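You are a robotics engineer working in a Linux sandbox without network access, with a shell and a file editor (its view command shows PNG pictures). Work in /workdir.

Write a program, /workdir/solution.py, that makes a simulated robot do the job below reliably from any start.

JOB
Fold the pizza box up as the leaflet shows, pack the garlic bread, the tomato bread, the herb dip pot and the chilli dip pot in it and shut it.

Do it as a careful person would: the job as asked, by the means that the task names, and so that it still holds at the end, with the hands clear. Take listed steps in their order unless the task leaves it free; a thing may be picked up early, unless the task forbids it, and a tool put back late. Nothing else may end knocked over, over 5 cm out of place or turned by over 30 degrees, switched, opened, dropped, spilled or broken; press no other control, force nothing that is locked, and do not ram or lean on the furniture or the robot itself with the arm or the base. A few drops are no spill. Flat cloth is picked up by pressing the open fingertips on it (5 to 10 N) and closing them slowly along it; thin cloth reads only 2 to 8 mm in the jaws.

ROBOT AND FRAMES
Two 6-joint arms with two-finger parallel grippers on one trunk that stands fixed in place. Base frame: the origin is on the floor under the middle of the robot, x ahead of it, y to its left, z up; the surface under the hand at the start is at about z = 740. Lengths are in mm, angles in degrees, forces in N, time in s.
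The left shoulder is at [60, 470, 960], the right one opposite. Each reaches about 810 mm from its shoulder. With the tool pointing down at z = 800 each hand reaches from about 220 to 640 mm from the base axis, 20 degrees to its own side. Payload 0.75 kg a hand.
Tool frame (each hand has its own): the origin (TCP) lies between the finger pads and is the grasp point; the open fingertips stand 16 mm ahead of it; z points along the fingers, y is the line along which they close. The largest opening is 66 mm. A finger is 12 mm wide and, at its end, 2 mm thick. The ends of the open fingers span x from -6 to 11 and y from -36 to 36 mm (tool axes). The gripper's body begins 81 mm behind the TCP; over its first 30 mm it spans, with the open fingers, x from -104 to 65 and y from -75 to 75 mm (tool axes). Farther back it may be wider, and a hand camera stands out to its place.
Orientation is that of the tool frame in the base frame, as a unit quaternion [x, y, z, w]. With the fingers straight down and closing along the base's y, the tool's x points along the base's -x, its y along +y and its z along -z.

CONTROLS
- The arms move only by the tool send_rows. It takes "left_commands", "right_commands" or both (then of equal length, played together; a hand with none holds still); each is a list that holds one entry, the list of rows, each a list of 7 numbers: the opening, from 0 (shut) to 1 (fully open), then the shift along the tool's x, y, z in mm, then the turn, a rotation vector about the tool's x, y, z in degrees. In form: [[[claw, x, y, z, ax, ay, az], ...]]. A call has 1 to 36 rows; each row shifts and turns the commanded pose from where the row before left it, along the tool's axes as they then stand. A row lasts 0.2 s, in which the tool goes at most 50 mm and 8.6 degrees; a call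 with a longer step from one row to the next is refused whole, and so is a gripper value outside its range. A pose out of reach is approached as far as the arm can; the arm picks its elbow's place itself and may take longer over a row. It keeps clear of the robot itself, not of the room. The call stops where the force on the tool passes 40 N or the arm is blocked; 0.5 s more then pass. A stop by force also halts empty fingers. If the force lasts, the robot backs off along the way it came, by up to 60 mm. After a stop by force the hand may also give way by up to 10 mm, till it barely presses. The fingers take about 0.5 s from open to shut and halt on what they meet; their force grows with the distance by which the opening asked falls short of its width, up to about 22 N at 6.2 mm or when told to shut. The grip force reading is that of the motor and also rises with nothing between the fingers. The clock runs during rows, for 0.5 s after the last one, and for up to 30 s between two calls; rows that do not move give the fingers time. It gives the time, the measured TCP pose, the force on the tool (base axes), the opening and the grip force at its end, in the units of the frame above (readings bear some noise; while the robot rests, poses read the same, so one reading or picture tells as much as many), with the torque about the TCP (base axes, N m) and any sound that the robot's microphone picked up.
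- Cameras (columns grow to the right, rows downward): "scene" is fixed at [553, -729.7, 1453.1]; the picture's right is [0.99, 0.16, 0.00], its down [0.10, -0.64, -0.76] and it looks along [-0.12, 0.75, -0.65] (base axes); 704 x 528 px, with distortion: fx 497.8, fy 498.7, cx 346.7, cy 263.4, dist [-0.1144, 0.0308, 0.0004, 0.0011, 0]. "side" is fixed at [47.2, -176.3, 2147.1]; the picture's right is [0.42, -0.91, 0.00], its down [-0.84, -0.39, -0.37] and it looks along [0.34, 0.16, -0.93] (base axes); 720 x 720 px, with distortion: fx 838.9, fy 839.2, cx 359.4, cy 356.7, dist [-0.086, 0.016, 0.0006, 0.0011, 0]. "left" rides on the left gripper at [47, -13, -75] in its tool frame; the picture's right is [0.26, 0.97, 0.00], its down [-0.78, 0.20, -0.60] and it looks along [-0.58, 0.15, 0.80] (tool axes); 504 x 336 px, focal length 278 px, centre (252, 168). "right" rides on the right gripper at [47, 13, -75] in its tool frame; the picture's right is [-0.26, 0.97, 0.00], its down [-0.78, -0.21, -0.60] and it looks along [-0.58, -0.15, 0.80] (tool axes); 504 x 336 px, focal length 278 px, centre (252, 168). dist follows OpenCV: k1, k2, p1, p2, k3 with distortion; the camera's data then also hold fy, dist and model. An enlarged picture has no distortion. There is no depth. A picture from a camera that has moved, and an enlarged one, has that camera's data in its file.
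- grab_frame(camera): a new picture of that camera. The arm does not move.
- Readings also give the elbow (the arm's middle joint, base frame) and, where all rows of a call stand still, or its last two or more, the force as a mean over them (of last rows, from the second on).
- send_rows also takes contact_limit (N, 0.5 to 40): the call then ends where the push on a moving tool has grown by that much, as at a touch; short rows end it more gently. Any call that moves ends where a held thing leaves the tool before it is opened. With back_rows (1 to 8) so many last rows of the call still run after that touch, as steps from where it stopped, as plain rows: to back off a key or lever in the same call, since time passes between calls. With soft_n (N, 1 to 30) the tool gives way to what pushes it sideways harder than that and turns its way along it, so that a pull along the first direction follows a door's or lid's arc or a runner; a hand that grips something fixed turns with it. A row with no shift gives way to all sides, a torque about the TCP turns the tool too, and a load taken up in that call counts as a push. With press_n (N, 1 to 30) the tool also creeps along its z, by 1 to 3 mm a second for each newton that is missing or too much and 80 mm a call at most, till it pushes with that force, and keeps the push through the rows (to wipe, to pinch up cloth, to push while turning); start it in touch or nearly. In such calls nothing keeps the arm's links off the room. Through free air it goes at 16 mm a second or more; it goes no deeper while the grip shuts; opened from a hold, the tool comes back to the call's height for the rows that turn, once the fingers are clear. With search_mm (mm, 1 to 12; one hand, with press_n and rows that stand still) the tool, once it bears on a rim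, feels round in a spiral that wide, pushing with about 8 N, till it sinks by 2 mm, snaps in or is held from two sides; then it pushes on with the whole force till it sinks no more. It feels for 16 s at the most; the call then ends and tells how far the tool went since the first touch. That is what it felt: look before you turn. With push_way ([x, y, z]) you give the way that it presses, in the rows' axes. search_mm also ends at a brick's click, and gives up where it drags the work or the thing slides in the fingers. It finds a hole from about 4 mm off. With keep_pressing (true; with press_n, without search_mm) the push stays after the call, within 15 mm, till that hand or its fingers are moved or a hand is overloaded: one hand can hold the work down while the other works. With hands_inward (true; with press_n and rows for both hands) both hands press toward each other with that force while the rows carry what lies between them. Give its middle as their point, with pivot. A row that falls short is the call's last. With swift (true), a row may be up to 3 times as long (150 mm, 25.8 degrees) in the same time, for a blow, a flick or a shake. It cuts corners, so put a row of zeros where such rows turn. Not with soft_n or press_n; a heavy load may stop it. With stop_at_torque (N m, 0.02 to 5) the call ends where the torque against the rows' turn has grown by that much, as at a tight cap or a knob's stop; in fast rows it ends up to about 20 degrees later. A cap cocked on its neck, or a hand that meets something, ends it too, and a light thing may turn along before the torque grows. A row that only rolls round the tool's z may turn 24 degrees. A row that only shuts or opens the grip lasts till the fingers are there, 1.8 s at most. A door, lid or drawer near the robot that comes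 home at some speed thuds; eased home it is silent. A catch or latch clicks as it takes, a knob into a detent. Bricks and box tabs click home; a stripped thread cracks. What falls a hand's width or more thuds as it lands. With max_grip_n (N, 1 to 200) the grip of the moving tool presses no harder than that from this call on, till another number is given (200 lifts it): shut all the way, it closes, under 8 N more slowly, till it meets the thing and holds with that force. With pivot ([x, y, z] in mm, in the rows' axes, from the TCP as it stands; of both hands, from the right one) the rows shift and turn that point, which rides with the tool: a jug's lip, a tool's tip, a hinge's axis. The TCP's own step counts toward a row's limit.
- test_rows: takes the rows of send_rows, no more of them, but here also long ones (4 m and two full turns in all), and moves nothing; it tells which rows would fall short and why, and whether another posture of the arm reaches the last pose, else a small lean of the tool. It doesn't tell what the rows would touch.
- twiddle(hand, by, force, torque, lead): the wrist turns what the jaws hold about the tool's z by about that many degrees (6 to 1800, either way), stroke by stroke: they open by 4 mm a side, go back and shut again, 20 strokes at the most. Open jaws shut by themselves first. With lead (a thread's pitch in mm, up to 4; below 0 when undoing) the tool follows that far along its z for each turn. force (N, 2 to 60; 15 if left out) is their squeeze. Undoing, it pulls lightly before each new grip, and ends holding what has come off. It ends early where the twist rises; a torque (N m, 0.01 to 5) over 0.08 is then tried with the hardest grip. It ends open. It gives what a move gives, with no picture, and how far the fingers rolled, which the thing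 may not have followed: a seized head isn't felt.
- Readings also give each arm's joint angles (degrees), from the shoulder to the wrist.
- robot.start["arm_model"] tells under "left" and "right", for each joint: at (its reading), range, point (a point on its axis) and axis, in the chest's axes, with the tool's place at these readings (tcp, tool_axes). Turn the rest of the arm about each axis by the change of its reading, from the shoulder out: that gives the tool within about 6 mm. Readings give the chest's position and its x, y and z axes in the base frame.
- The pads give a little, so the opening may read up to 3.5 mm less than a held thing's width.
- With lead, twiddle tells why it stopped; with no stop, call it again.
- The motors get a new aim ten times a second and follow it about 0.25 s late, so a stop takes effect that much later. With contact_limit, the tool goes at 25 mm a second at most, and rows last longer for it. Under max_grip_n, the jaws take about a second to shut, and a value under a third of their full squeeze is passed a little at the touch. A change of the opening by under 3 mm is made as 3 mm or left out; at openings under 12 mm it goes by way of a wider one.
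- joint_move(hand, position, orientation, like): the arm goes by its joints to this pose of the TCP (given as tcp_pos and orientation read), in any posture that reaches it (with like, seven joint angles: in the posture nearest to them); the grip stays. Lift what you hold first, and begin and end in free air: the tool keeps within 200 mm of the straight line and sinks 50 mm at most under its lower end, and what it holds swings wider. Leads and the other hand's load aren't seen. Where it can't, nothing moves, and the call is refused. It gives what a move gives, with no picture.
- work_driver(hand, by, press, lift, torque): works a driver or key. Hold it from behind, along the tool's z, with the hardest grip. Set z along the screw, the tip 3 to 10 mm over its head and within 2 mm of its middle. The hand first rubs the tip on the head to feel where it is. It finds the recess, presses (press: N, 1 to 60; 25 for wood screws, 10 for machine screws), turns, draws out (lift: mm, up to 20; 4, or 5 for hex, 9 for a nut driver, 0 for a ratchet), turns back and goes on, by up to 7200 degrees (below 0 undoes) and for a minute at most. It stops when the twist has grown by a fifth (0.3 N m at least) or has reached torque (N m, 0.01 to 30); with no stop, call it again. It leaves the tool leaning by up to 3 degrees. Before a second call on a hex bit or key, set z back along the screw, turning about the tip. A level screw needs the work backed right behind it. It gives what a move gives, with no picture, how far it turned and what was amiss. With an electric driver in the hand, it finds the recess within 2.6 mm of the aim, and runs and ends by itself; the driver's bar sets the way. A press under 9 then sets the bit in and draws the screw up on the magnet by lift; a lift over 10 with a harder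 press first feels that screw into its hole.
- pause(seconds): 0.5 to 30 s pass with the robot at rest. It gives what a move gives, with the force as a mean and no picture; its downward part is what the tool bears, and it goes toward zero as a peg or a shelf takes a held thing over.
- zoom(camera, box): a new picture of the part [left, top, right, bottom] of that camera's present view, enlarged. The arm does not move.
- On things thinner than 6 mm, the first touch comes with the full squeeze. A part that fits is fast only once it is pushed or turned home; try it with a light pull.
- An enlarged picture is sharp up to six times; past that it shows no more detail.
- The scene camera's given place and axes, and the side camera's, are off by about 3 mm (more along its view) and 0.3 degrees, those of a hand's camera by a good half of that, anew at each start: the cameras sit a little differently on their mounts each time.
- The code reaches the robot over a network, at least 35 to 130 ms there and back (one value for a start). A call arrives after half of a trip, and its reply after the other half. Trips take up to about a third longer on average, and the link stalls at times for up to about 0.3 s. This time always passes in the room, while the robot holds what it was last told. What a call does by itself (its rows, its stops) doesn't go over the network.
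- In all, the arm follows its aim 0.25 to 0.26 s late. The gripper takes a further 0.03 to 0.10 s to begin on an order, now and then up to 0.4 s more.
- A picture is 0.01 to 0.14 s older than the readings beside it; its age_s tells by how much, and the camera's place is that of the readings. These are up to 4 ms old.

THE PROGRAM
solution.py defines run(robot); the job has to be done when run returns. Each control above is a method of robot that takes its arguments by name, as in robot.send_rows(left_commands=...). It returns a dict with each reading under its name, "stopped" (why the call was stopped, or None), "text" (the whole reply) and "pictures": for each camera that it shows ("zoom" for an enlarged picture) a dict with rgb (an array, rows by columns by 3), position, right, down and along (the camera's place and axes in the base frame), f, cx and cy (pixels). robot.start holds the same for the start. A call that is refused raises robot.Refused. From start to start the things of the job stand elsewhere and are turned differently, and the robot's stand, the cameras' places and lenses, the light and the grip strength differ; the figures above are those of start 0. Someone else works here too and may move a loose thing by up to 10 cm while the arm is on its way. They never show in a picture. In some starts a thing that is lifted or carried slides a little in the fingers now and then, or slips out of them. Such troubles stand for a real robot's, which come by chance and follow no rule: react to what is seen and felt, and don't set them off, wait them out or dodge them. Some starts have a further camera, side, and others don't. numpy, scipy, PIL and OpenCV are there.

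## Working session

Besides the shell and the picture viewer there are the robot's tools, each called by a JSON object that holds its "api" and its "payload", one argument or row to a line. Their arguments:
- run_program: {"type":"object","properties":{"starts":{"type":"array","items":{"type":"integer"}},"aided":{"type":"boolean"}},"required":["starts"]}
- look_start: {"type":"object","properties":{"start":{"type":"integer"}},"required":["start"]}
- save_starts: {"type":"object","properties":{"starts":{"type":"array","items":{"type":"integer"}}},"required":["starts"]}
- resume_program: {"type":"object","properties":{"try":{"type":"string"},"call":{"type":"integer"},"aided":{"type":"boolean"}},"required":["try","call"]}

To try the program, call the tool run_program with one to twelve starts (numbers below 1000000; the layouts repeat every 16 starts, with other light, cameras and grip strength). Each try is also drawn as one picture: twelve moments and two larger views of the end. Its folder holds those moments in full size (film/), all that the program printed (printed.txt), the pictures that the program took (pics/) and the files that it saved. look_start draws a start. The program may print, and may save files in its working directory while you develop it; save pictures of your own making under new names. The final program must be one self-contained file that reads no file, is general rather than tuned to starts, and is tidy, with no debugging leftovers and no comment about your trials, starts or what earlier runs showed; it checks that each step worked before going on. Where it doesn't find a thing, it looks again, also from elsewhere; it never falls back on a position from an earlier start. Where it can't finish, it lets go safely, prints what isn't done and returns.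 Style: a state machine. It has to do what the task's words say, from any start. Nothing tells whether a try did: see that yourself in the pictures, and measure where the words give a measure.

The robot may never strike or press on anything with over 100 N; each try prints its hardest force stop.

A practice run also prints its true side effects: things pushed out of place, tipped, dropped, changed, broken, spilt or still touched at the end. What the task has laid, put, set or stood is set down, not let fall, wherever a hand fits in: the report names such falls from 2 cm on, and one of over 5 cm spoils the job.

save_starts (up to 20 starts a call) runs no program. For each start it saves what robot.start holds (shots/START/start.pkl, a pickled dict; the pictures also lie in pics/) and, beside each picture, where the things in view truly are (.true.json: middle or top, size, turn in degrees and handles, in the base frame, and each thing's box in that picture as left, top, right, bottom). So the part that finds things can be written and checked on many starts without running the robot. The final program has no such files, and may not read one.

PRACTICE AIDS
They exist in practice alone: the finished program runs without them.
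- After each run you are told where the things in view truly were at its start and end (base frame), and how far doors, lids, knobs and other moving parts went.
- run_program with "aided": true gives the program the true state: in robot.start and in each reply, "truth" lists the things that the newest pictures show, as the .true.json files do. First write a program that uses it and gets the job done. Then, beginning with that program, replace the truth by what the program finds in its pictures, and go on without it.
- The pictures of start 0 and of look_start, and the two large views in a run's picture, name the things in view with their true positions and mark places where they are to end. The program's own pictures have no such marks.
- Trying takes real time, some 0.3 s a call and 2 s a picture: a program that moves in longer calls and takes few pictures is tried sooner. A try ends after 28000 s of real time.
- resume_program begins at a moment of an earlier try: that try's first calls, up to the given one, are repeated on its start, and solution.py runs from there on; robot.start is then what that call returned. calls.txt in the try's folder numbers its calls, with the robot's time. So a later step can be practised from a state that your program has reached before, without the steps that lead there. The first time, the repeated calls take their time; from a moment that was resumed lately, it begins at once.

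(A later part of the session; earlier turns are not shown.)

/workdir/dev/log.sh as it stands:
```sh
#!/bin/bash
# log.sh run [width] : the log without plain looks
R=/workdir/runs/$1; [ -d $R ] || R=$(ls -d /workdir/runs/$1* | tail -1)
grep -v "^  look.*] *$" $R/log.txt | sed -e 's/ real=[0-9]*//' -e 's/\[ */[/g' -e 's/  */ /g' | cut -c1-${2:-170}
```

View /tmp/a.png

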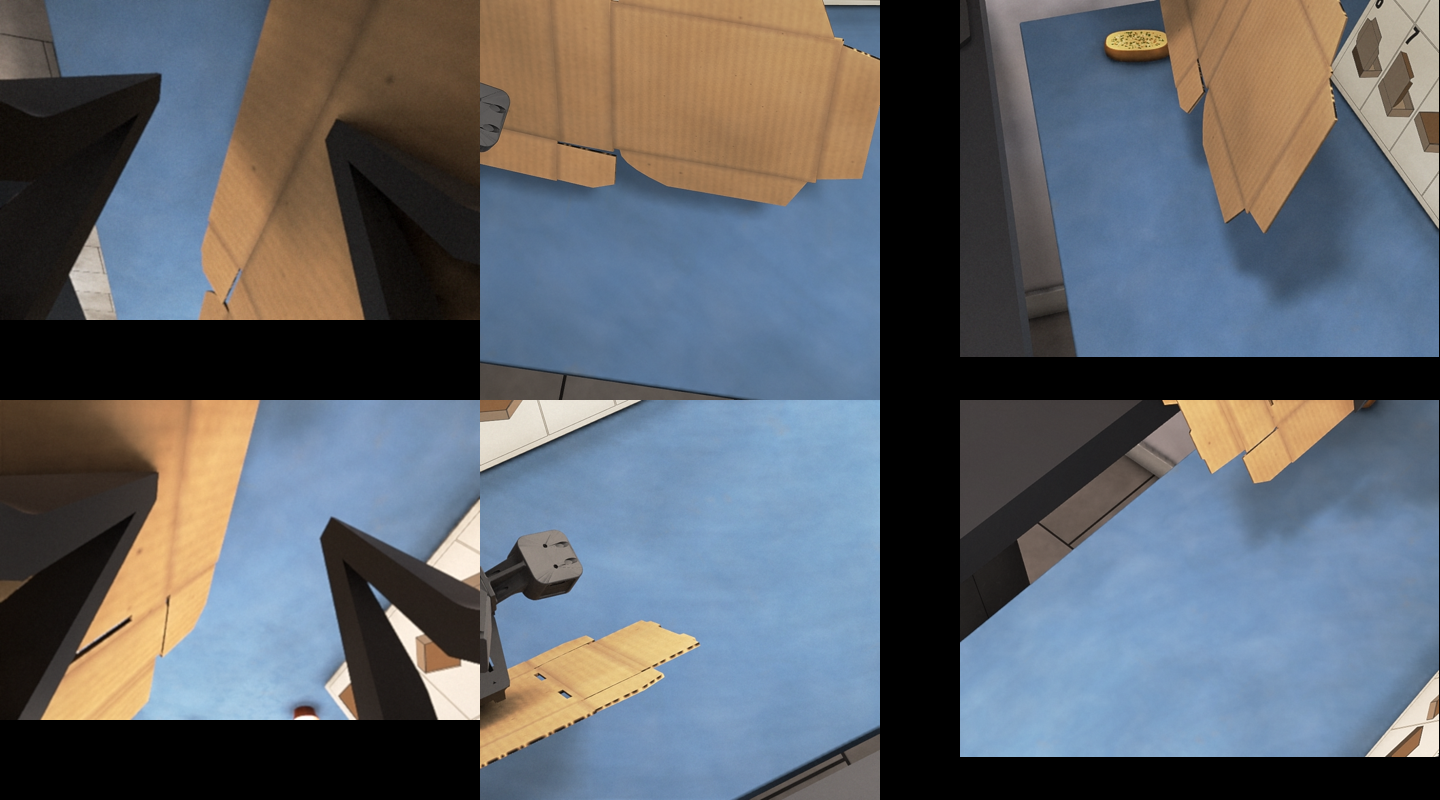

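```bash
cd /workdir && for r in runs/09[0-5]_* runs/102_*; do if grep -q "^== survey" $r/log.txt; then echo "## $r"; dev/log.sh $(basename $r) 150 | awk '/^== raise_walls/{f=1} /^== fold_ears/{exit} f' | grep -v "^==" | grep -v ">>\|miss\|  at \|^ at" | head -14; fi; done 2>/dev/null | cut -c1-120
```

```text
## runs/095_start1
slide [361.6 101.1 -6.9] to [395. 125. 0.]
 w 59.9 51.3 51.3
 look 89 l 0.97/205 [394.3 126.4 -0.8] err [-4.7 2.4 0.2] nW -0/0
 w 59.8 50.4 50.4
 look 105 l 0.96/204 [394.1 125.6 -1. ] err [-3.9 1.6 0. ] nW 1/1
 w 58.3 49.0 49.0
 look 123 l 0.97/206 [398.4 124. -1.6] err [-4.6 2. 0.4] nW 9/9
 w 59.4 49.9 49.9
 look 141 l 0.95/199 [399.7 123.8 -1.8] err [-4.3 1.8 0.2] nW 27/26
 w 2.0
 look 153 l 0.97/203 [414.7 123.6 -3.1] err [-4.3 1.6 -0.1] nW 58/57
 look 166 l 0.97/191 [414.7 123.4 -3.1] err [-4.3 2.4 -0.1] nW 90/89 nFE -22/-23 nBE -22/-23
 posture left 6 0
 w 59.9 52.6 52.6
## runs/095_start2
slide [410.9 153.9 -20.3] to [420. 155. 0.]
 STOP 86 send_rows stopped in row 1 (left hand): the force on the tool passed its limit at 40 N 
 w 63.8
 look 91 l 0.97/219 [462.2 152.1 -7.8] err [0.2 0.1 0.2] nW -2/-0
slide [462.2 152.1 -7.8] to [420. 155. 0.]
 w 58.1 48.6 48.6
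 look 119 l 0.96/206 [436.9 156.9 -3.5] err [-0.1 -0.1 0.5] nW 9/10
 w 57.4 49.4 49.4
 look 136 l 0.97/197 [438.7 156.1 -3.9] err [-0.3 0.1 0.1] nW 32/29
 w 1.9
 look 149 l 0.96/202 [443. 154.2 -5. ] err [-0. -0.8 -0. ] nW 68/66
 posture right 10 3
 look 162 l 0.96/177 [444.2 155.6 -5.1] err [0.2 -0.4 -0.1] nW 89/88 nFE -18/-18 nBE -18/-18
slide [444.2 155.6 -5.1] to [420. 185. 0.]
## runs/095_start3
 posture left 11 0
 w 60.2 50.8 50.8
 look 76 l 0.98/205 [490.2 184.2 3.4] err [2.2 2.2 -0.6] nW 10/10
 posture left 11 0
 w 57.7 47.9 47.9
 look 93 l 0.98/203 [498.6 182.5 2.3] err [2.6 2.5 -0.7] nW 29/29
 w 1.8
 look 105 l 0.97/202 [509. 180. 0.5] err [3. 3. -0.5] nW 56/56
slide [509. 180. 0.5] to [395. 140. 0.]
 look 126 l 0.97/190 [395.8 139.6 6.1] err [1.8 2.6 0.1] nW 88/87 nFE -14/-15 nBE -14/-15
 w 59.5 49.3 49.3
 look 144 l 0.97/224 [394.3 140. 6.3] err [2.3 3. 0.3] fW 23
 w 1.8
 look 156 l 0.96/204 [376.1 138.4 8.1] err [2.1 2.4 0.1] fW 58
## runs/095_start4
 posture left 10 0
 w 57.6 48.1 48.1
 look 74 l 0.96/204 [419. 90.6 -5.2] err [-3. -0.4 -0.2] nW 7/8
 posture left 10 0
 w 58.0 49.0 49.0
 look 90 l 0.97/201 [420.9 89.9 -5.5] err [-3.1 -0.1 -0.5] nW 21/22
 w 1.9
 look 103 l 0.97/202 [431.2 88.1 -7.3] err [-3.8 0.1 -0.3] nW 59/57
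slide [431.2 88.1 -7.3] to [375. 80. 0.]
 look 130 l 0.96/188 [393.4 80.5 -3.4] err [-2.6 0.5 -0.4] nW 88/87 nFE -12/-13 nBE -14/-13
slide [393.4 80.5 -3.4] to [375. 65. 0.]
 posture left 10 5
 w 60.4 52.9 52.9
 look 157 l 0.96/223 [373.3 71.6 -2.2] err [-2.7 0.6 -0.2] fW 3
## runs/095_start5
slide [476.2 110.6 1. ] to [449. 140. 0.]
 w 58.5 48.4 48.4
 look 82 l 0.96/208 [470.4 138.5 1.9] err [-4.6 -5.5 -0.1] nW 25/24
 w 2.0
 look 93 l 0.97/203 [480.3 137.2 0.5] err [-4.7 -4.8 -0.5] nW 58/57
slide [480.3 137.2 0.5] to [424. 110. 0.]
 look 114 l 0.95/183 [433.5 118.3 2.5] err [-4.5 -5.7 -0.5] nW 89/88 nFE -15/-16 nBE -15/-16
 posture left 11 5
 w 56.9 48.0 48.0
 look 130 l 0.94/213 [427.3 121.2 3.5] err [-4.7 -4.8 -0.5] fW 8/7
 posture left 9 0
 w 58.1 48.0 48.0
 look 147 l 0.94/206 [418.1 120.9 4.3] err [-4.9 -5.1 0.3] fW 27/26
 w 2.0
## runs/095_start6
slide [484. 86.1 -24.7] to [424. 95. 0.]
slide [457.4 99.5 -8.4] to [424. 95. 0.]
 posture left 10 0
 w 59.8 52.7 52.7
 look 102 l 0.97/205 [460.2 98. -5.1] err [10.2 1. -0.1] nW 15/15
 posture left 7 0
 w 57.2 49.0 49.0
 look 115 l 0.96/202 [471.9 98.4 -4.9] err [9.9 1.4 0.1] nW 35/35
 w 3.2
 look 127 l 0.95/195 [478.5 102.3 -5. ] err [10.5 1.3 -0. ] nW 61/61
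 look 140 l 0.96/189 [478.9 103. -5.1] err [10.9 1. -0.1] nW 90/90 nFE -24/-24 nBE -23/-23
slide [478.9 103. -5.1] to [424. 125. 0.]
 posture left 10 5
 w 59.8 50.9 50.9
## runs/102_start1
slide [361.1 101.2 -6.8] to [395. 125. 0.]
 w 59.8 50.9 50.9
 look 89 l 0.97/204 [395.4 126.8 -0.8] err [-4.6 1.8 0.2] nW -0/0
 w 61.2 54.2 54.2
 look 104 l 0.97/203 [396.2 126. -0.9] err [-3.8 2. 0.1] nW -1/0
 w 59.9 51.1 51.1
 look 122 l 0.97/204 [396.6 124.6 -1. ] err [-4.4 1.6 -0. ] nW -1/0
 w 60.5 53.8 53.8
 look 140 l 0.36/45 [253.7 166. -1.6] err [-62.3 -169. -180.6] tip 0/59 nW 21/0 BW 0/-127 lid 0/-8
While raising the side walls: the box does not look as expected
 snap 142 trouble [316. 335. 179.] tip 59 fW 0 FW 0 WT 0 IW -0 BW -127 lid -8
 look 152 * 0.16/66 [254. 324.9 2.5] err [-66. 214.9 124.5] tip 0/27 nW 36/0 BW 0/-39
slide [254. 324.9 2.5] to [395. 215. 0.]
 look 154 l 0.00/0 [254.1 324.9 2.5] err [-66.9 215.9 124.5] tip 0/26 nW 36/0 BW 0/-36
## runs/102_start10
 w 61.2 53.3 53.3
 look 77 l 0.09/15 [416.5 25. 10. ] err [67.5 -43. 78. ] tip 0/21 nW 27/2
While raising the side walls: the box does not look as expected
 snap 79 trouble [349. 68. -68.] tip 21 FW -0 WT -0 IW -0
 look 89 * 0.24/85 [353.4 82.2 -68.4] err [4.4 14.2 -0.4] tip 0/21 nW 36 BW 0/-39
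slide [353.4 82.2 -68.4] to [395. 155. 0.]
 look 91 l 0.00/0 [353.4 82.2 -68.4] err [4.4 14.2 -0.4] tip 0/21 nW 36/2 BW 0/-39
While raising the side walls: the right arm has no room for its move
 snap 95 trouble [356. 55. -66.] tip 14 fW -0 FW 3 WT 0 IW 0 BW 10
 look 105 * 0.39/119 [352.8 43.6 -68.2] err [-1.2 -7.4 -0.2] tip 0/17 BW 0/-12 lid 0/-35
slide [352.8 43.6 -68.2] to [395. 140. 0.]
 look 107 l 0.06/2 [354. 40.9 -66.7] err [-0. -10.1 1.3] tip 0/17 BW 0/-12
While raising the side walls: the box does not look as expected
 snap 109 trouble [354. 51. -68.] tip 17 fW -0 FW 1 WT 0 IW 0 BW -12
## runs/102_start11
## runs/102_start12
 w 59.2 50.3 50.3
 look 74 l 0.97/192 [439. 130.4 1.4] err [-7. -6.6 0.4] nW 19/19
 w 2.0
 look 86 l 0.97/204 [452.3 128. -1.5] err [-6.7 -6. 0.5] nW 57/57
 posture right 11 3
 look 99 l 0.96/214 [452.9 128.6 -1.5] err [-6.1 -5.4 0.5] nW 87/86 nFE -12/-12 nBE -15/-12
slide [452.9 128.6 -1.5] to [394. 140. 0.]
 w 59.2 50.7 50.7
 look 123 l 0.93/207 [400.3 142.5 1.3] err [-6.7 -6.5 0.3] fW 4
 w 58.1 47.9 47.9
 look 138 l 0.90/194 [389.7 141.8 2.8] err [-6.3 -6.2 -0.2] fW 25/24
 w 1.7
 look 152 l 0.88/187 [370.6 142.1 4.6] err [-6.4 -6.9 0.6] fW 59/57
slide [370.6 142.1 4.6] to [394. 125. 0.]
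## runs/102_start13
slide [443.5 56.6 -33.3] to [420. 110. 0.]
 STOP 69 send_rows stopped in row 9 (right hand): the force on the tool passed its limit at 40 N 
While raising the side walls: stopped in row 9 (right hand): the force on the tool passed its limit at 40 N (the reading
 snap 73 trouble [445. 79. -27.] tip 0 fW 0 FW 0 WT -0 BW -0 lid 0 fWg 0 flap 1
slide [442.7 75.3 -27.4] to [395. 125. 0.]
 w 60.6 51.0 51.0
 look 118 l 0.96/199 [413.2 132.4 -4.2] err [-0.8 -3.6 -0.2] nW -2/0
 w 59.4 50.2 50.2
 look 134 l 0.97/206 [414.4 131.3 -4.4] err [-1.6 -3.7 -0.4] nW 4/6
 w 56.6 46.9 46.9
 look 149 l 0.96/205 [421. 128.5 -5. ] err [-1. -3.5 -0. ] nW 24/25
 w 1.9
 look 161 l 0.97/201 [433.5 128.4 -6.3] err [-1.5 -3.6 -0.3] nW 59/56
 posture right 12 0
## runs/102_start14
slide [455.3 93.6 -17.2] to [395. 140. 0.]
 STOP 88 send_rows stopped in row 1 (left hand): the force on the tool passed its limit at 40 N 
 w 59.8
 look 93 l 0.98/218 [439.8 136.5 -5.7] err [-0.2 -6.5 0.3] nW -1/-0
 STOP 106 send_rows stopped in row 1 (left hand): the force on the tool passed its limit at 40 N 
 w 63.0
 look 111 l 0.98/216 [467.4 126.4 -9. ] err [0.4 -6.6 0. ] nW -1/-0
slide [467.4 126.4 -9. ] to [420. 140. 0.]
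 w 61.4 52.0 52.0
 look 142 l 0.32/43 [300.3 173.7 -3.4] err [-50.7 -186.3 -179.4] tip 0/59 nW 24/12 BW 0/-117 lid 0/-8
While raising the side walls: the box does not look as expected
 snap 144 trouble [351. 361. 176.] tip 59 fW 0 FW 0 WT 0 IW -0 BW -117 lid -8
 look 154 * 0.10/40 [295.7 478.6 -5. ] err [-61.3 65.6 -143. ] tip 0/61 nW 39 BW 0/-129 lid 0/-7
slide [295.7 478.6 -5. ] to [395. 140. 0.]
## runs/102_start15
## runs/102_start3
 posture left 11 0
 w 60.9 51.8 51.8
 look 78 l 0.98/201 [496. 187.6 3.4] err [2. 2.6 -0.6] nW 21/20
 w 1.8
 look 90 l 0.98/203 [508.5 187.4 1.6] err [2.5 2.4 -0.4] nW 57/56
slide [508.5 187.4 1.6] to [395. 140. 0.]
 look 111 l 0.99/195 [403.2 146. 5.8] err [2.2 3. -0.2] nW 90/89 nFE -21/-22 nBE -22/-22
 w 61.2 50.8 50.8
 look 131 l 0.99/225 [402.7 145.9 5.9] err [1.7 2.9 -0.1] fW 22
 w 1.8
 look 143 l 0.96/201 [384. 144.1 7.5] err [2. 2.1 -0.5] fW 58/57
slide [384. 144.1 7.5] to [375. 140. 0.]
 look 170 l 0.97/190 [372.6 138.5 2.3] err [1.6 2.5 0.3] fW 87/86 fFE -12 fBE -13/-12
## runs/102_start5
slide [476. 110.7 1. ] to [449. 140. 0.]
 w 62.0 53.0 53.0
 look 82 l 0.96/192 [452.1 137.7 1.2] err [-4.9 -5.3 0.2] nW 24/22
 STOP 88 send_rows stopped in row 1 (left hand): the force on the tool passed its limit at 40 N 
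While raising the side walls: stopped in row 1 (left hand): the force on the tool passed its limit at 40 N (the readings
 snap 92 trouble [465. 142. 2.] tip 0 fW 0 FW 1 WT -0 IW -0 BW -0
 look 102 * 0.96/618 [465. 137.7 2. ] err [-4. -5.3 -0. ] nW 23
 w 2.0
 look 113 l 0.96/201 [476.1 139.4 0.8] err [-4.9 -5.6 -0.2] nW 57/56
slide [476.1 139.4 0.8] to [404. 125. 0.]
 look 134 l 0.91/139 [411.1 133.4 3.3] err [-4.9 -5.6 -0.7] nW 90/90 nFE -18/-26 nBE -17/-24
 w 59.7 49.5 49.5
 look 153 l 0.48/57 [292. 181.8 4.3] err [-25. -104.2 -0.7] tip 0/60 fW 49/19
While raising the side walls: the box does not look as expected
## runs/102_start7
slide [486.8 142.8 -9.1] to [420. 140. 0.]
 STOP 85 send_rows stopped in row 1 (left hand): the force on the tool passed its limit at 40 N 
 w 63.6
 look 90 l 1.00/219 [460.9 134.4 -4.9] err [-1.1 -2.6 0.1] nW -0/0
 posture left 9 0
 w 59.1 49.2 49.2
 look 107 l 1.00/212 [472.4 129.3 -6.3] err [-1.6 -2.7 -0.3] nW 17/17
 w 1.8
 look 118 l 1.00/207 [487.6 126.8 -8.1] err [-1.4 -2.2 -0.1] nW 57/56
slide [487.6 126.8 -8.1] to [395. 125. 0.]
 look 145 l 1.00/190 [404.7 125.7 -2. ] err [-1.3 -2.3 -0. ] nW 90/89 nFE -19/-20 nBE -20/-20
 posture left 11 0
 w 58.8 49.2 49.2
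 look 162 l 0.99/237 [401.9 126.4 -1.7] err [-1.1 -2.6 0.3] fW 11
## runs/102_start8
 w 57.8 49.3 49.3
 look 73 l 0.96/191 [448.3 163.8 3.9] err [-1.7 -5.2 -0.1] nW 24/24
 w 2.0
 look 85 l 0.96/195 [455.6 165.3 3.2] err [-1.4 -5.7 0.2] nW 58/56
slide [455.6 165.3 3.2] to [404. 125. 0.]
 look 106 l 0.95/160 [411. 130.8 4.4] err [-1. -5.2 0.4] nW 88/87 nFE -12/-14 nBE -17/-14
 w 60.5 50.3 50.3
 look 126 l 0.47/56 [290.2 177.2 5.2] err [-17.8 -106.8 0.2] tip 0/60 fW 49/21
While raising the side walls: the box does not look as expected
 snap 128 trouble [308. 284. 5.] tip 60 fW 21 FW 0 WT -0 IW -0 BW -1
 look 138 * 0.16/63 [299.9 134.7 5.3] err [-38.1 -236.3 -85.7] tip 0/60 fW 48/21
slide [299.9 134.7 5.3] to [404. 125. 0.]
 look 140 l 0.00/0 [299.9 134.7 5.3] err [75.9 0.7 -1.7] tip 0/60 fW 48/21
 look 144 r 0.00/0 [299.9 134.7 5.3] err [92.9 -0.3 3.3] tip 0/46 BW 0/13 fWg 0/8
## runs/102_start9
 w 61.3 51.2 51.2
 look 78 l 0.35/52 [528.4 237.7 -5.3] err [73.4 -94.3 0.7] tip 0/64 nW 34/10
While raising the side walls: the box does not look as expected
 snap 80 trouble [455. 332. -6.] tip 64 fW 0 FW 0 WT -0 IW -0 BW -2
 look 90 * 0.03/16 [575.8 281.9 25.5] err [246.8 -227.1 -63.5] tip 0/65 nW 51/10
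slide [575.8 281.9 25.5] to [395. 140. 0.]
 look 92 l 0.00/0 [575.8 281.9 25.5] err [-1.2 81.9 93.5] tip 0/32 nW 51/10 BW 0/6
While raising the side walls: the right arm has no room for its move
 snap 96 trouble [570. 196. -65.] tip 31 fW 0 FW 16 WT 8 IW 7 BW 9
slide [518.4 187.7 92.4] to [420. 185. 0.]
While raising the side walls: the box does not look as expected
 snap 110 trouble [487. 177. -64.] tip 0 fW 0 FW 5 WT 2 IW 2 BW 0
 look 120 * 0.53/263 [498.9 178. 116. ] err [11.9 1. 180. ] nW -2/13
slide [498.9 178. 116. ] to [420. 185. 0.]
```

```bash
cd /workdir && diff runs/095_start5/solution.py runs/102_start5/solution.py | grep -v "^<\|^---" | cut -c1-170 | head -150; sed -n 60,95p runs/095_start5/calls.txt | tr '\n' ';'; echo; sed -n 60,95p runs/102_start5/calls.txt | tr '\n' ';'
```

```text
504a505,506
>             behind = edges.q + 4 * edges.n
>             clear &= found | (sample(view.table, behind) > 0.5) | (sample(view.card, behind) > 0.9)
647a650,662
> def search_things(views, box):
>     """Finds four things on the table. The longer two are the breads, and colour tells the rest."""
>     names, spots = list(THINGS), []
>     for _ in names:
>         spots.append(max((search_thing(views, box, name, vec(500, y), 330, spots) for name in names[::2] for y in (330, -160)),
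>                          key=lambda thing: thing.score))
>     matches = sorted(([search_thing(views, box, name, spot.p, 20, []) for name in names[::2]] for spot in spots),
>                      key=lambda match: match[1].score - match[0].score)
>     found = [thing for kind in (0, 1) for thing in sorted((match[kind] for match in matches[2 * kind:2 * kind + 2]),
>                                                           key=lambda thing: redness(views, thing))]
>     return [thing._replace(name=name) for name, thing in zip(names, found)]
> 
> 
1026c1041
>         self.locked = self.just_found = False
1062c1077,1078
>                 lead = q if station.push is None else q + give_way(move.arm.shoulder, q, station.push)
>                 room = min(room, np.degrees(min((lead - LOW).min(), (HIGH - lead).min(), q[4] - 0.09, 0.8 * (q[2] - 0.4))))
1136c1152
>             spare = np.clip(self.room.clearance(box.surface()), 0, 40)
1138c1154
>                     math.sqrt(spare) + sum(math.sqrt(14 * np.clip(c.room, 0, 14)) - 0.3 * (c.room - c.score) for c in choices))
1199c1215,1218
>         trusted, self.just_found = self.just_found and leeway < 10, False
>         if seen.share >= 0.6:
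>             self.box, self.unsure = seen.box, {}
>         elif not trusted:
1201d1219
1241c1259
>         self.box, self.unsure, self.just_found = seen.box, {}, seen.share > 0.8
1289c1307,1308
>         held = hold and hold == self.holding and self.other(move.arm).push.any()
>         if not held or self.choose(move, self.box, self.other_balls(move.arm)).room < 8:
1451c1470,1471
>         with suppress(Stopped):
>             self.go(arm, *(turned(posture, angle) for angle in np.linspace(152, 90, 5)[1:]))
1455c1475
>         """Gets a finger under the inner wall's edge, pinches it and draws the front wall up by it."""
1458,1460c1478,1481
>         def scooping(R, wall, slope, beyond, tilt=25, gap=OPEN):
>             edge = on_inner_wall(wall, slope, 47.7, 1.5)
>             tip = vec(0, edge[1] + beyond, max(edge[2] - 15, 1)) + corner_lift(R)
>             return At(tip - heading(-tilt)[0] * gap / 2, turn(X, -tilt) @ R, gap)
1462,1464c1483,1484
>         def pinched(R, wall, slope, width):
>             return At(on_inner_wall(wall, slope, 47.7, 1.5) - Y * width / 2 - 14 * Z, R, 0)
1467,1473c1487,1495
>             wall = self.box["front wall"]
>             slope = min(wall + self.box["wall top"] + self.box["inner wall"], 90)
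>             return [scooping(R, wall, slope, 8), scooping(R, wall, slope, -9),
>                     scooping(R, max(wall + 4, 12), max(slope + 4, 32), -7, 15, 50)] + [
>                 pinched(R, *stage) for stage in ((20, 45, 14), (45, 70, 6), (70, 90, 3), (88, 105, 3)) if stage[0] > wall + 4]
> 
>         R = self.prepare(on_box(arm, across(Y), way), "floor from behind", 90, self.locking_moves())
>         first, *rest = way(R)
>         self.go(arm, At(first.p + 5 * Z))
1475,1478c1497,1500
>         self.unsure.update({"front wall": (10, 15), "wall top": (9, 3), "inner wall": (10, 8)})
>         self.go(arm, first._replace(push=-3 * Z, rows=3), rest[0], rest[1]._replace(push=NO_PUSH), *rest[2:], step=5, max_grip_n=200)
>         self.pinch(arm, "the inner wall")
>         self.unsure.update({"front wall": (50, 15), "inner wall": (15, 8)})
1484c1506,1507
>         """The left hand squeezing the double wall, and the right one lying across its top,
>         with its camera on one side of the near wall or the other."""
1486,1488c1509,1511
>             u, spin, lean = posture
>             R, top = turn(Z, spin) @ axes(Y, -lean * Y), vec(u, 102, 58)
>             return [At(top + vec(0, -100, 62), R, 0), At(top + 14 * Z, R, 0), At(top, R, 0, -28 * Z)]
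1491,1492c1514,1515
>                 on_box(self.right, [(abs(lean - 72) / 2, (u, spin, lean)) for lean in (72, 67, 76)
>                                     for u, spin in ((-50, 0), (-80, -13))], lying, TOUCHING)]
1516,1517c1539,1540
>         R = self.prepare(on_box(arm, squeezing.options, way, TOUCHING), "floor from behind", 90, [lying], 50)
>         self.unsure.update({"front wall": (65, 25), "wall top": (55, 20), "inner wall": (65, 30)})
1542c1565
>         """The right hand presses on the double wall's top while the left one drags the inner wall down."""
1544,1545c1567
>         clicks, gripped = self.rig.clicks, left.aimed()[0]
1550,1560c1572,1589
>         for ahead in (0, 5, -3):
>             right.move(At(near.p + ahead * self.box.V))
>             right.settle()
>             right.move(At(down.p + ahead * self.box.V, step=3), At(push=-16 * Z, rows=4))
>             for force in (24, 29):
>                 if right.read("contact_force")[2] < 28:
>                     right.move(At(push=-force * Z, rows=3), At(rows=2))
>             DEBUG_TELL(self, 'pressed', right)
>             left.move(At(gripped - 7 * Z, push=-23 * Z, rows=5), At(rows=2))
>             DEBUG_TELL(self, 'dragged', left)
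>             left.move(At(push=NO_PUSH), At(gripped, gap=14, rows=3), At(rows=2))
>             DEBUG_TELL(self, 'opened', right)
>             if self.rig.clicks == clicks:
>                 left.grip(0, 3)
>             right.move(At(push=NO_PUSH), At(near.p))
>             if self.rig.clicks > clicks:
>                 break
>         right.move(far)
1562,1563c1591,1592
>         if self.rig.clicks > clicks:
>             self.unsure.update({"front wall": (88, 4), "wall top": (82, 4), "inner wall": (98, 6)})
1724c1753
>           "raise_front": ("raising the front wall", 16), "lock_front": ("locking the inner wall", 9),
1795,1801c1824
>         found = search_things(self.views, self.box)
1857a1881,1884
>     def is_locked(self):
>         """Only its tabs keep the front wall upright with the inner wall turned down."""
>         return self.box["front wall"] > 78 and self.box["front wall"] + self.box["wall top"] + self.box["inner wall"] > 245
> 
1860,1869c1887,1896
>         if not self.is_locked():
>             if min(self.box["near wall"], self.box["far wall"]) < 80:
>                 return "raise_walls"
>             self.roll_front()
>             self.press_tabs_home()
>             self.inspect(self.left)
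>             return "lock_front"
>         self.locked = True
>         self.press_down(vec(0, 90, 51), X, 30, 28, 8)
>         self.box = self.box.folded({"front wall": 89, "wall top": 88, "inner wall": 92})
2064c2091
>         except (Trouble, robot.Refused, ValueError) as trouble:
2069c2096
>             except (Trouble, robot.Refused, ValueError) as trouble:
2169c2196
>         job.just_found = False; job.__dict__.update(old.__dict__); job.rig.robot, job.rig.reading = robot, robot.start
60 115.2 s send_rows;61 123.8 s send_rows;62 123.9 s grab_frame;63 125.2 s send_rows;64 127.4 s send_rows;65 130.8 s send_rows;66 132.6 s send_rows;67 139.0 s send_rows;68 139.1 s grab_frame;69 145.7 s send_rows;70 145.8 s grab_frame;71 146.7 s send_rows;72 147.8 s send_rows;73 148.6 s send_rows;74 149.4 s send_rows;75 150.3 s send_rows;76 151.9 s send_rows;77 152.6 s send_rows;78 158.2 s send_rows;79 161.6 s send_rows;80 165.4 s send_rows;81 171.8 s send_rows;82 171.9 s grab_frame;83 178.5 s send_rows;84 178.5 s grab_frame;85 179.4 s send_rows;86 180.6 s send_rows;87 181.7 s send_rows;88 184.5 s send_rows;89 187.1 s pause;90 188.3 s send_rows;91 190.0 s send_rows;92 196.4 s send_rows;93 196.5 s grab_frame;94 199.3 s send_rows;95 199.4 s grab_frame;
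60 115.8 s send_rows;61 133.7 s send_rows;62 133.7 s grab_frame;63 135.1 s send_rows;64 137.2 s send_rows;65 140.6 s send_rows;66 142.4 s send_rows;67 148.8 s send_rows;68 148.9 s grab_frame;69 155.4 s send_rows;70 155.4 s grab_frame;71 156.4 s send_rows;72 157.8 s send_rows;73 158.5 s send_rows;74 159.4 s send_rows;75 160.2 s send_rows;76 161.8 s send_rows;77 162.5 s send_rows;78 168.1 s send_rows;79 171.5 s send_rows;80 175.3 s send_rows;81 181.7 s send_rows;82 181.8 s grab_frame;83 188.3 s send_rows;84 188.4 s grab_frame;85 189.3 s send_rows;86 190.4 s send_rows;87 191.2 s send_rows;88 192.1 s send_rows;89 192.9 s joint_move;90 193.7 s joint_move;91 193.8 s zoom;92 193.9 s zoom;93 195.9 s send_rows;94 197.5 s send_rows;95 201.9 s send_rows;
```

```bash
cd /workdir && ls old exp dev backup | tr '\n' ' '; echo; grep -l -i "pry\|lever" old/* exp/* t*.py 2>/dev/null | tr '\n' ' '; cat exp/y1.py | head -40; cat exp/xlib.py | head -30
```

```text
backup: src_064 src_075 src_083 src_089 src_094 src_095 src_102  dev: __pycache__ base.py dev.py dry.py fitk.py flat.py grid.py kin.py last.sh lay.py lib.py log.sh looks.py mos.py off.py ortho.py sub.py vis.py why.py why2.py z.sh  exp: e1.py e10.py e11.py e12.py e13.py e14.py e15.py e16.py e17.py e18.py e19.py e2.py e20.py e21.py e22.py e23.py e24.py e25.py e26.py e27.py e28.py e29.py e3.py e30.py e31.py e32.py e33.py e34.py e35.py e36.py e37.py e4.py e40.py e5.py e6.py e7.py e8.py e9.py lib.py x1.py x2.py x3.py x3b.py x4.py x5.py x6.py x7.py xlib.py y1.py y2.py  old: dev1.py src1 
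exp/e10.py exp/e12.py exp/e24.py exp/e28.py exp/e5.py exp/e9.py exp/lib.py exp/x3.py exp/x3b.py exp/x5.py exp/x6.py exp/x7.py def exp(self):
    arm = self.left
    self.roll_front()
    p, R = arm.aimed()
    for grip, force in ((17, 20), (17, 28), (17, 35), (200, 35)):
        arm.move(At(gap=0, push=-force * Z, rows=5), At(rows=3), max_grip_n=grip)
        tell(self, (grip, force), arm)
    for push in (vec(0, 8, -33), vec(0, -8, -33), vec(6, 0, -33)):
        arm.move(At(push=self.box.B @ push, rows=4), At(rows=2))
        tell(self, push, arm)
    arm.move(At(push=NO_PUSH, rows=4))
    tell(self, 'end', arm)
DEV.update(exp=exp, resume=('095_start2', 365))
def truth(job, tag, cams=('side', 'scene')):
    T = {}
    for cam in cams: snap(job, job.box.P(0, -20, 60), 150, cam); T.update(_true(job.rig))
    print('  TRUE', job.rig.n, tag, T.get('pose'), ' '.join(f"{SHORT[k]} {T[k]:.0f}" for k in NAMES if k in T and 'front' not in k and k not in ('wall top', 'inner wall')))
    return T
```

```bash
cd /workdir && cat src/c_box.py
```

```text
# ------------------------------------------------------------------- the box

def both_halves(half):
    return half + [(-u, v) for u, v in reversed(half)]


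def pair(name, parent, out, outline):
    """A panel on the far side of the box and its twin on the near side."""
    return {f"{side} {name}": (parent.format(side), vec(s * out[0], out[1], 0), [(s * u, v) for u, v in outline])
            for side, s in SIDES.items()}


SIDES = {"near": -1, "far": 1}
CARD = 3.0
# Each panel's parent, its way out from the crease, and its outline, which begins on that crease.
# Base and back wall both have their angle taken from the table, as the base can tip about their crease.
# In the flat blank, u runs across it to the far side and v along it from the lid to the front wall.
PANELS = {
    "base": ("", Y, both_halves([(91.5, -96.5), (91.5, 96.6)])),
    **pair("wall", "base", X, [(91.5, -92.9), (139.5, -92.9), (139.5, 93.4), (91.5, 93.4)]),
    **pair("front ear", "{} wall", Y, [(95, 93.4), (95, 154.5), (127.5, 154.5), (137.5, 134), (137.5, 93.4)]),
    **pair("back ear", "{} wall", -Y, [(95, -92.9), (95, -147), (127, -147), (137.3, -128), (137.5, -92.9)]),
    "front wall": ("base", Y, both_halves([(92.7, 96.6), (92.7, 144.6)])),
    "wall top": ("front wall", Y, both_halves([(88.5, 144.6), (88.5, 151.5)])),
    "inner wall": ("wall top", Y, both_halves([(88.3, 151.5), (85.3, 198.7), (69, 198.7), (65, 201.7),
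                                               (35.5, 201.7), (32, 198.7)])),
    "back wall": ("", -Y, both_halves([(91.4, -96.5), (91.4, -144.5)])),
    "lid": ("back wall", -Y, both_halves([(87.2, -144.5), (87.2, -327.5)])),
    **pair("wing", "lid", X, [(87.2, -150), (94, -151), (100, -154.5), (110, -164.5), (118.7, -177),
                              (127, -193.5), (127, -303.5), (87.2, -320)]),
    "flap": ("lid", -Y, both_halves([(82, -327.5), (70, -365.8)])),
}
NAMES = list(PANELS)
OUTLINES = [np.array([(u, v, CARD / 2) for u, v in outline]) for _, _, outline in PANELS.values()]
LEAST_ANGLE = vec(*(-33 if name == "lid" or "ear" in name else 0 for name in NAMES))
MAP_CORNER = vec(-150, -380)


def study_panels():
    """Points along all outlines (panel, place, way along, way out), a map of the flat blank,
    and for each panel the creases that move it."""
    edges, flat = [], np.full((1200, 600), 255, np.uint8)
    moved_by = np.zeros((len(NAMES), len(NAMES)))
    for k, (outline, (parent, _, _)) in enumerate(zip(OUTLINES, PANELS.values())):
        cv2.fillPoly(flat, [np.round((outline[:, :2] - MAP_CORNER) * 2).astype(np.int32)], k)
        sense = np.sign(np.cross(outline, np.roll(outline, -1, 0))[:, 2].sum())
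        for a, b in zip(outline, np.roll(outline, -1, 0)):
            length = np.linalg.norm(b - a)
            for t in (np.arange(length // 6) + 0.5) / max(length // 6, 1):
                edges.append((k, a + t * (b - a), unit(b - a), sense * cross(unit(b - a), Z)))
        if parent:
            moved_by[k] = moved_by[NAMES.index(parent)]
        moved_by[k, k] = 1
    return (*map(np.array, zip(*edges)), flat, moved_by)


EDGE_PANEL, EDGE_PLACE, EDGE_ALONG, EDGE_OUT, FLAT_MAP, MOVED_BY = study_panels()
Edges = namedtuple("Edges", "index P q n outer")


class Box:
    """The box on the table: x and y of its base, its turn, and the angle of each crease."""

    def __init__(self, state):
        self.state = np.array(state, float)
        self.origin, self.yaw = vec(*self.state[:2], TABLE), self.state[2]
        self.B = rz(math.radians(self.yaw))
        self.U, self.V = self.B[:, 0], self.B[:, 1]
        self._frames = None

    @staticmethod
    def flat(x, y, yaw):
        return Box(np.r_[x, y, yaw, np.zeros(len(NAMES))])

    def __getitem__(self, name):
        return self.state[3 + NAMES.index(name)]

    def folded(self, angles):
        state = self.state.copy()
        for name, angle in angles.items():
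            state[3 + NAMES.index(name)] = angle
        return Box(state)

    def at(self, x, y, yaw):
        return Box(np.r_[x, y, yaw, self.state[3:]])

    def place(self, stations):
        """Takes stations from the box's frame (u, v, height) into the room."""
        return [s._replace(p=None if s.p is None else self.origin + self.B @ s.p,
                           R=None if s.R is None else self.B @ s.R,
                           push=None if s.push is None else self.B @ s.push) for s in stations]

    def P(self, u, v, z):
        return self.origin + self.B @ vec(u, v, z)

    def frames(self):
        """Each panel's turn and shift from the flat blank into the room."""
        if self._frames is None:
            frames = {"": (self.B, self.origin)}
            for (name, (parent, out, _)), outline, angle in zip(PANELS.items(), OUTLINES, self.state[3:]):
                R, t = frames[parent]
                folded = R @ turn(cross(out, Z), angle)
                frames[name] = folded, t + (R - folded) @ outline[0]
            self._frames = [np.array([frames[name][i] for name in NAMES]) for i in (0, 1)]
        return self._frames

    def polygons(self):
        return [outline @ R.T + t for outline, R, t in zip(OUTLINES, *self.frames())]

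    def points(self):
        Rs, ts = self.frames()
        return np.einsum("nij,nj->ni", Rs[EDGE_PANEL], EDGE_PLACE) + ts[EDGE_PANEL]

    def surface(self):
        """The points of the outlines, and some across the lid."""
        P = self.points()
        lid = P[EDGE_PANEL == NAMES.index("lid")][::4]
        return np.concatenate([P[::2]] + [lid.mean(0) + k * (lid - lid.mean(0)) for k in (0.25, 0.62)])

    def first_hit(self, eye, P):
        """Which panel each ray from the eye through P meets first (-1: none), and how far beyond P."""
        Rs, ts = self.frames()
        start, way = np.einsum("kij,ki->kj", Rs, eye - ts), (P - eye) @ Rs
        t = (CARD / 2 - start[:, 2:]) / (way[..., 2] + 1e-9)
        cell = np.clip((start[:, None, :2] + t[..., None] * way[..., :2] - MAP_CORNER) * 2 + 0.5, 0, [599, 1199])
        cell = cell.astype(int)
        t[(FLAT_MAP[cell[..., 1], cell[..., 0]] != np.arange(len(NAMES))[:, None]) | (t <= 0)] = np.inf
        nearest = t.min(0)
        return np.where(nearest < np.inf, t.argmin(0), -1), (nearest - 1) * np.linalg.norm(P - eye, axis=1)

    def edges(self, view):
        """The edge points that a view should show: outer ones with no card behind them, and inner ones."""
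        (Rs, ts), P = self.frames(), self.points()
        q = view.project(P)
        index = np.flatnonzero(np.all((q > 3) & (q < view.size - 3), 1) & (view.depth(P) > 30))
        P, R = P[index], Rs[EDGE_PANEL[index]]
        along, out = (np.einsum("nij,nj->ni", R, way[index]) for way in (EDGE_ALONG, EDGE_OUT))
        across = np.cross(P - view.p, along)
        sideways = np.linalg.norm(across, axis=1)
        across *= (np.sign((across * out).sum(1)) / (sideways + 1e-9))[:, None]
        behind, beyond = self.first_hit(view.p, P + across * (2 + view.depth(P) / view.f[0] * 1.5)[:, None])
        normal = Rs[behind][:, :, 2]
        slanted = np.abs((normal * R[:, :, 2]).sum(1)) < 0.8
        apart = np.abs(((P - ts[behind]) * normal).sum(1) - CARD / 2) > 4
        seen = (self.first_hit(view.p, P + 0.5 * out)[1] > -4) & (sideways > 0.25 * view.depth(P))
        seen &= (behind < 0) | (apart & (beyond > 0)) | (slanted & (beyond > -6))
        outer = behind < 0
        P = P + across * (outer * CARD / 2 * np.abs((across * R[:, :, 2]).sum(1)))[:, None]
        return Edges(index[seen], P[seen], *view.normals(P[seen], along[seen], across[seen]), outer[seen])

    def gradients(self, index, P, g):
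        """How g . P changes with each number of the state, for points of the outlines."""
        Rs, ts = self.frames()
        creases = np.array([R @ outline[0] + t for outline, R, t in zip(OUTLINES, Rs, ts)])
        ways = np.array([R @ cross(PANELS[name][1], Z) for name, R in zip(NAMES, Rs)])
        swing = (np.cross(P, g) @ ways.T - g @ np.cross(ways, creases).T) * MOVED_BY[EDGE_PANEL[index]]
        return np.c_[g[:, :2], np.radians(np.cross(P - self.origin, g)[:, 2]), np.radians(swing)]


# ------------------------------------------------- finding the box in pictures

Sighting = namedtuple("Sighting", "box spread share count")


def find_edges(view, edges, reach):
    """How far from where it is expected each edge lies in the picture, and which are found."""
    offset, found = steepest(*falls(view.warm, view.hidden, edges.q, edges.n, reach), 22)
    found &= np.nan_to_num(sample(view.card, edges.q + (offset[:, None] + 2.5) * edges.n), nan=1) < 0.5
    s, fall = falls(view.light, view.hidden, edges.q, edges.n, min(reach, 4))
    inner_offset, inner_found = steepest(s, np.abs(fall), 0.08)
    return np.where(edges.outer, offset, inner_offset), np.where(edges.outer, found, inner_found & (reach < 7))


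def cover_score(views, box):
    """How much card, and how little table, the box would cover."""
    polygons = box.polygons()
    return sum(4 * view.evidence[view.mask(polygons, 0.5) > 0].sum() for view in views)


def edge_score(views, box):
    """How well the pictures show the edges that the box would have."""
    score = 0
    for view in views:
        edges = box.edges(view)
        fall = np.abs(falls(view.light, view.hidden, edges.q, edges.n, 1.5)[1]).max(1)
        width = np.minimum(view.f[0] / view.depth(edges.P), 1.5) * (sample(view.hidden, edges.q, 0, 1) == 0)
        score += 25 * ((np.clip((fall - 0.04) / 0.1, 0, 1) - 0.4) * width).sum()
    return score


def climb(score, x, steps, first, last):
    """Pattern search for the highest score, with steps that shrink from `first` to `last` times."""
    best, size = score(x), first
    while size >= last:
        tried = [x + sign * size * step for step in steps for sign in (1, -1)]
        scores = [score(y) for y in tried]
        if max(scores) > best + 1e-6:
            best, x = max(scores), tried[np.argmax(scores)]
        else:
            size /= 2
    return x


def slide_to_fit(views, box, leeway):
    """Shifts and turns the box, by about `leeway` mm, to where it covers the most card."""
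    def score(x):
        away = (x - box.state[:3]) * [1, 1, 3] / leeway
        return cover_score(views, box.at(*x)) - 40 * away @ away

    turns = [np.r_[box.U[:2] * v * 0.006, 0.35] for v in (0, -120, -250)]
    return box.at(*climb(score, box.state[:3], [X, Y, *turns], max(leeway / 2, 3), 1.5))


def swing_to_fit(views, box, name, expected, spread):
    """Sets one crease to the angle that suits the pictures best."""
    tried = np.arange(LEAST_ANGLE[NAMES.index(name)], expected + 2.5 * spread + 1, 3.0)
    boxes = [box.folded({name: angle}) for angle in tried]
    scores = [cover_score(views, b) + edge_score(views, b) for b in boxes]
    return boxes[np.argmax(scores - 25 * np.minimum(((tried - expected) / spread)**2, 6))]


def fit_edges(views, box, prior, spread):
    """Fits the whole state, and a small shift of each camera, to the edges in the pictures."""
    size = len(prior)
    x = np.r_[box.state, np.zeros(3 * len(views))]
    mean = np.r_[prior, x[size:]]
    firmness = 1 / np.concatenate([spread] + [view.doubt for view in views])**2
    for reach in (7, 5, 4, 3, 2.5):
        box, rows, misses, trust, expected, good = Box(x[:size]), [], [], [], 0, 0
        for k, view in enumerate(views):
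            mine = slice(size + 3 * k, size + 3 * k + 3)
            view = view.placed(view.p + x[mine], view.R)
            edges = box.edges(view)
            offset, found = find_edges(view, edges, reach)
            g = np.column_stack([((view.project(edges.P + e) - edges.q) * edges.n).sum(1) for e in (X, Y, Z)])
            J = np.zeros((len(g), len(x)))
            J[:, :size], J[:, mine] = box.gradients(edges.index, edges.P, g), -g
            pixels = np.linalg.norm(g, axis=1)
            rows.append(J[found])
            misses.append(offset[found])
            trust.append(1 / (0.6 + (np.where(edges.outer, 1.0, 3.0) * pixels)**2)[found])
            clear = edges.outer & (sum(sample(view.hidden, edges.q + s * edges.n, 0, 1) for s in (-3, 3)) == 0)
            behind = edges.q + 4 * edges.n
            clear &= found | (sample(view.table, behind) > 0.5) | (sample(view.card, behind) > 0.9)
            expected += clear.sum()
            good += (clear & found & (np.abs(offset) < 1.5 + 0.5 * pixels)).sum()
        J, miss, trust, step = np.concatenate(rows), np.concatenate(misses), np.concatenate(trust), 0 * x
        for _ in range(5):
            w = trust / (1 + (2.5 * (miss - J @ step) / reach)**2)**2
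            information = J.T @ (J * w[:, None]) + np.diag(firmness)
            step = np.linalg.solve(information, J.T @ (w * miss) + firmness * (mean - x))
        x = x + step
    x[3:size] = np.maximum(x[3:size], LEAST_ANGLE)
    return Sighting(Box(x[:size]), np.sqrt(np.diag(np.linalg.inv(information)))[:size], good / max(expected, 1), good)


def track(views, box, leeway, changed):
    """Finds the box near where it was. `changed` gives creases with their likely angle and its spread."""
    spread = np.r_[leeway, leeway, leeway / 3, np.where(box.state[3:] == 0, 0.01, 3.0)]
    for name, (_, doubt) in changed.items():
        spread[3 + NAMES.index(name)] = doubt
    guess = box = box.folded({name: angle for name, (angle, _) in changed.items()})
    if leeway > 3:
        box = slide_to_fit(views, box, leeway)
    for _ in range(min(len(changed), 2)):
        box = box.at(*fit_edges(views, box, np.r_[guess.state[:3], box.state[3:]], spread).box.state[:3])
        for name, (angle, doubt) in changed.items():
            box = swing_to_fit(views, box, name, angle, doubt)
    if changed:
        box = slide_to_fit(views, box, 3)
    seen = fit_edges(views, box, np.r_[guess.state[:3], box.state[3:]], spread)
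    return seen._replace(box=Box(np.where(spread < 0.1, guess.state, seen.box.state)))


def search_near(views, box):
    """Tries the box as it is folded at all places and turns not too far from where it was."""
    tried = [box.state[:3] + (x, y, yaw) for x in range(-120, 121, 20) for y in range(-120, 121, 20)
             for yaw in range(-30, 31, 10)]
    return box.at(*max(tried, key=lambda x: cover_score(views, box.at(*x))))


def search_blank(views):
    """Tries the flat blank's shape all over the table."""
    corner, shape, mm = vec(-100, -750), (280, 400), 4.0
    evidence = sum(view.from_above(view.card - view.table, corner, shape, mm, TABLE) for view in views)
    best = (-np.inf, None)
    for yaw in range(-180, 180, 3):
        inner = np.zeros((201, 201), np.uint8)
        for polygon in Box.flat(0, 0, yaw).polygons():
            cv2.fillPoly(inner, [np.round(polygon[:, 1::-1] / mm + 100).astype(np.int32)], 1)
        rim = cv2.dilate(inner, np.ones((13, 13))) - inner
        border = inner - cv2.erode(inner, np.ones((13, 13)))
        kernel = inner / inner.sum() + border / border.sum() - 1.5 * rim / rim.sum()
        score = cv2.filter2D(evidence, -1, kernel.astype(np.float32), borderType=cv2.BORDER_CONSTANT)
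        at = np.unravel_index(np.argmax(score), shape)
        if score[at] > best[0]:
            best = (score[at], Box.flat(*(corner + mm * np.array(at)), yaw))
    return best[1]
```

```bash
cd /workdir && head -50 exp/x5.py; echo ......; head -45 exp/x7.py; echo .....; head -40 exp/e5.py; for d in runs/0[0-6]*; do echo -n "$(basename $d):$(wc -l < $d/printed.txt) "; done
```

```text
def ex(job):
    for arm, name, end, hold in ((job.left, 'near wall', 88, 'across from near wall'), (job.left, 'far wall', 88, 'across from far wall'),
                                 (job.left, 'inner wall', 60, 'floor from behind'), (job.right, 'flap', 60, 'floor from the front'),
                                 (job.right, 'near wing', 88, 'across from near wing'), (job.right, 'far wing', 88, 'across from far wing')):
        print('PRY', name)
        try:
            job.pry(arm, name, end, hold); job.inspect(arm, 15)
        except Trouble as e:
            print('trouble', e); job.back_off()
......
def exp(job):
    for name, past, secs in (('far wing', 30, 8), ('near wing', 45, 8), ('flap', 42, 8)):
        for _ in range(4):
            if job.box[name] < 15: job.pry(job.right, name, 'lid'); job.inspect(job.right)
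        job.bend(job.right, name, past, secs, 75, 'lid', 22); job.inspect(job.right)
        DEBUG_STATE(job, 'fold_wings')
    while job.lift_lid_off() != 'pack': DEBUG_STATE(job, 'lift_lid_off')
    DEBUG_STATE(job, 'shut')
    job.bring_lid_over(); truth(job, 'over')
    DEBUG_STATE(job, 'shut')
DEV.update(resume=('075_start0', 424), exp=exp)
.....
def run(robot):
    job=load(robot,'009','cal'); rig=job.rig
    L,Rt=job.left,job.right; f=Fr(*true_frame(rig))
    for s in (-1,1):
        pry(job,L,f.P(s*139.5,45,0),s*f.U,axes(-f.V,(12 if s>0 else 0)*f.V)); f=Fr(*look(rig,f.P(s*90,0,0),130,'side')); show(L,'pried',f)
    job.home(L)
    hold(Rt,f,0,-65,axes(-f.V,-22*f.V),gap=40,P=12); show(Rt,'hold',f)
    save(job,'pried')
    for s,end in ((-1,150),(1,170)):
        f=push_over(job,L,f,f.P(s*91.5,45,1.5),s*f.U,48,axes(f.V,(-12*f.U if s<0 else 4*f.U+20*f.V)),22,end)
    rig.call('pause',seconds=15); look(rig,f.O,180,'side'); show(Rt,'hold',f)
    save(job,'walls')
002_start0:67 003_start0:11 004_start0:72 005_start3:2 005_start5:2 005_start7:2 006_start4:17 007_start0:24 008_start0:21 009_start0:23 010_start0:89 011_start0:14 012_start0:14 013_start0:0 014_start0:15 015_start0:14 016_start0:19 017_start0:40 018_start0:22 019_start0:19 020_start0:7 021_start0:12 022_start0:27 023_start0:54 024_start0:26 025_start0:23 026_start0:7 027_start0:25 028_start0:8 029_start0:9 030_start0:15 031_start0:21 032_start0:22 033_start0:22 034_start0:11 035_start0:18 036_start0:13 037_start0:8 038_start0:10 039_start0:12 040_start0:16 041_start0:21 042_start0:19 043_start0:17 044_start0:13 045_start0:26 046_start0:7 047_start0:13 048_start0:12 049_start0:19 050_start0:21 051_start0:18 052_start0:20 053_start0:16 054_start0:17 055_start0:32 056_start0:35 057_start0:36 058_start0:13 059_start0:14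 060_start0:15 061_start0:16 063_start0:0 064_start0:89 065_start0:121 065_start3:74 066_start0:18 067_start0:15 068_start0:2 069_start0:1 
```

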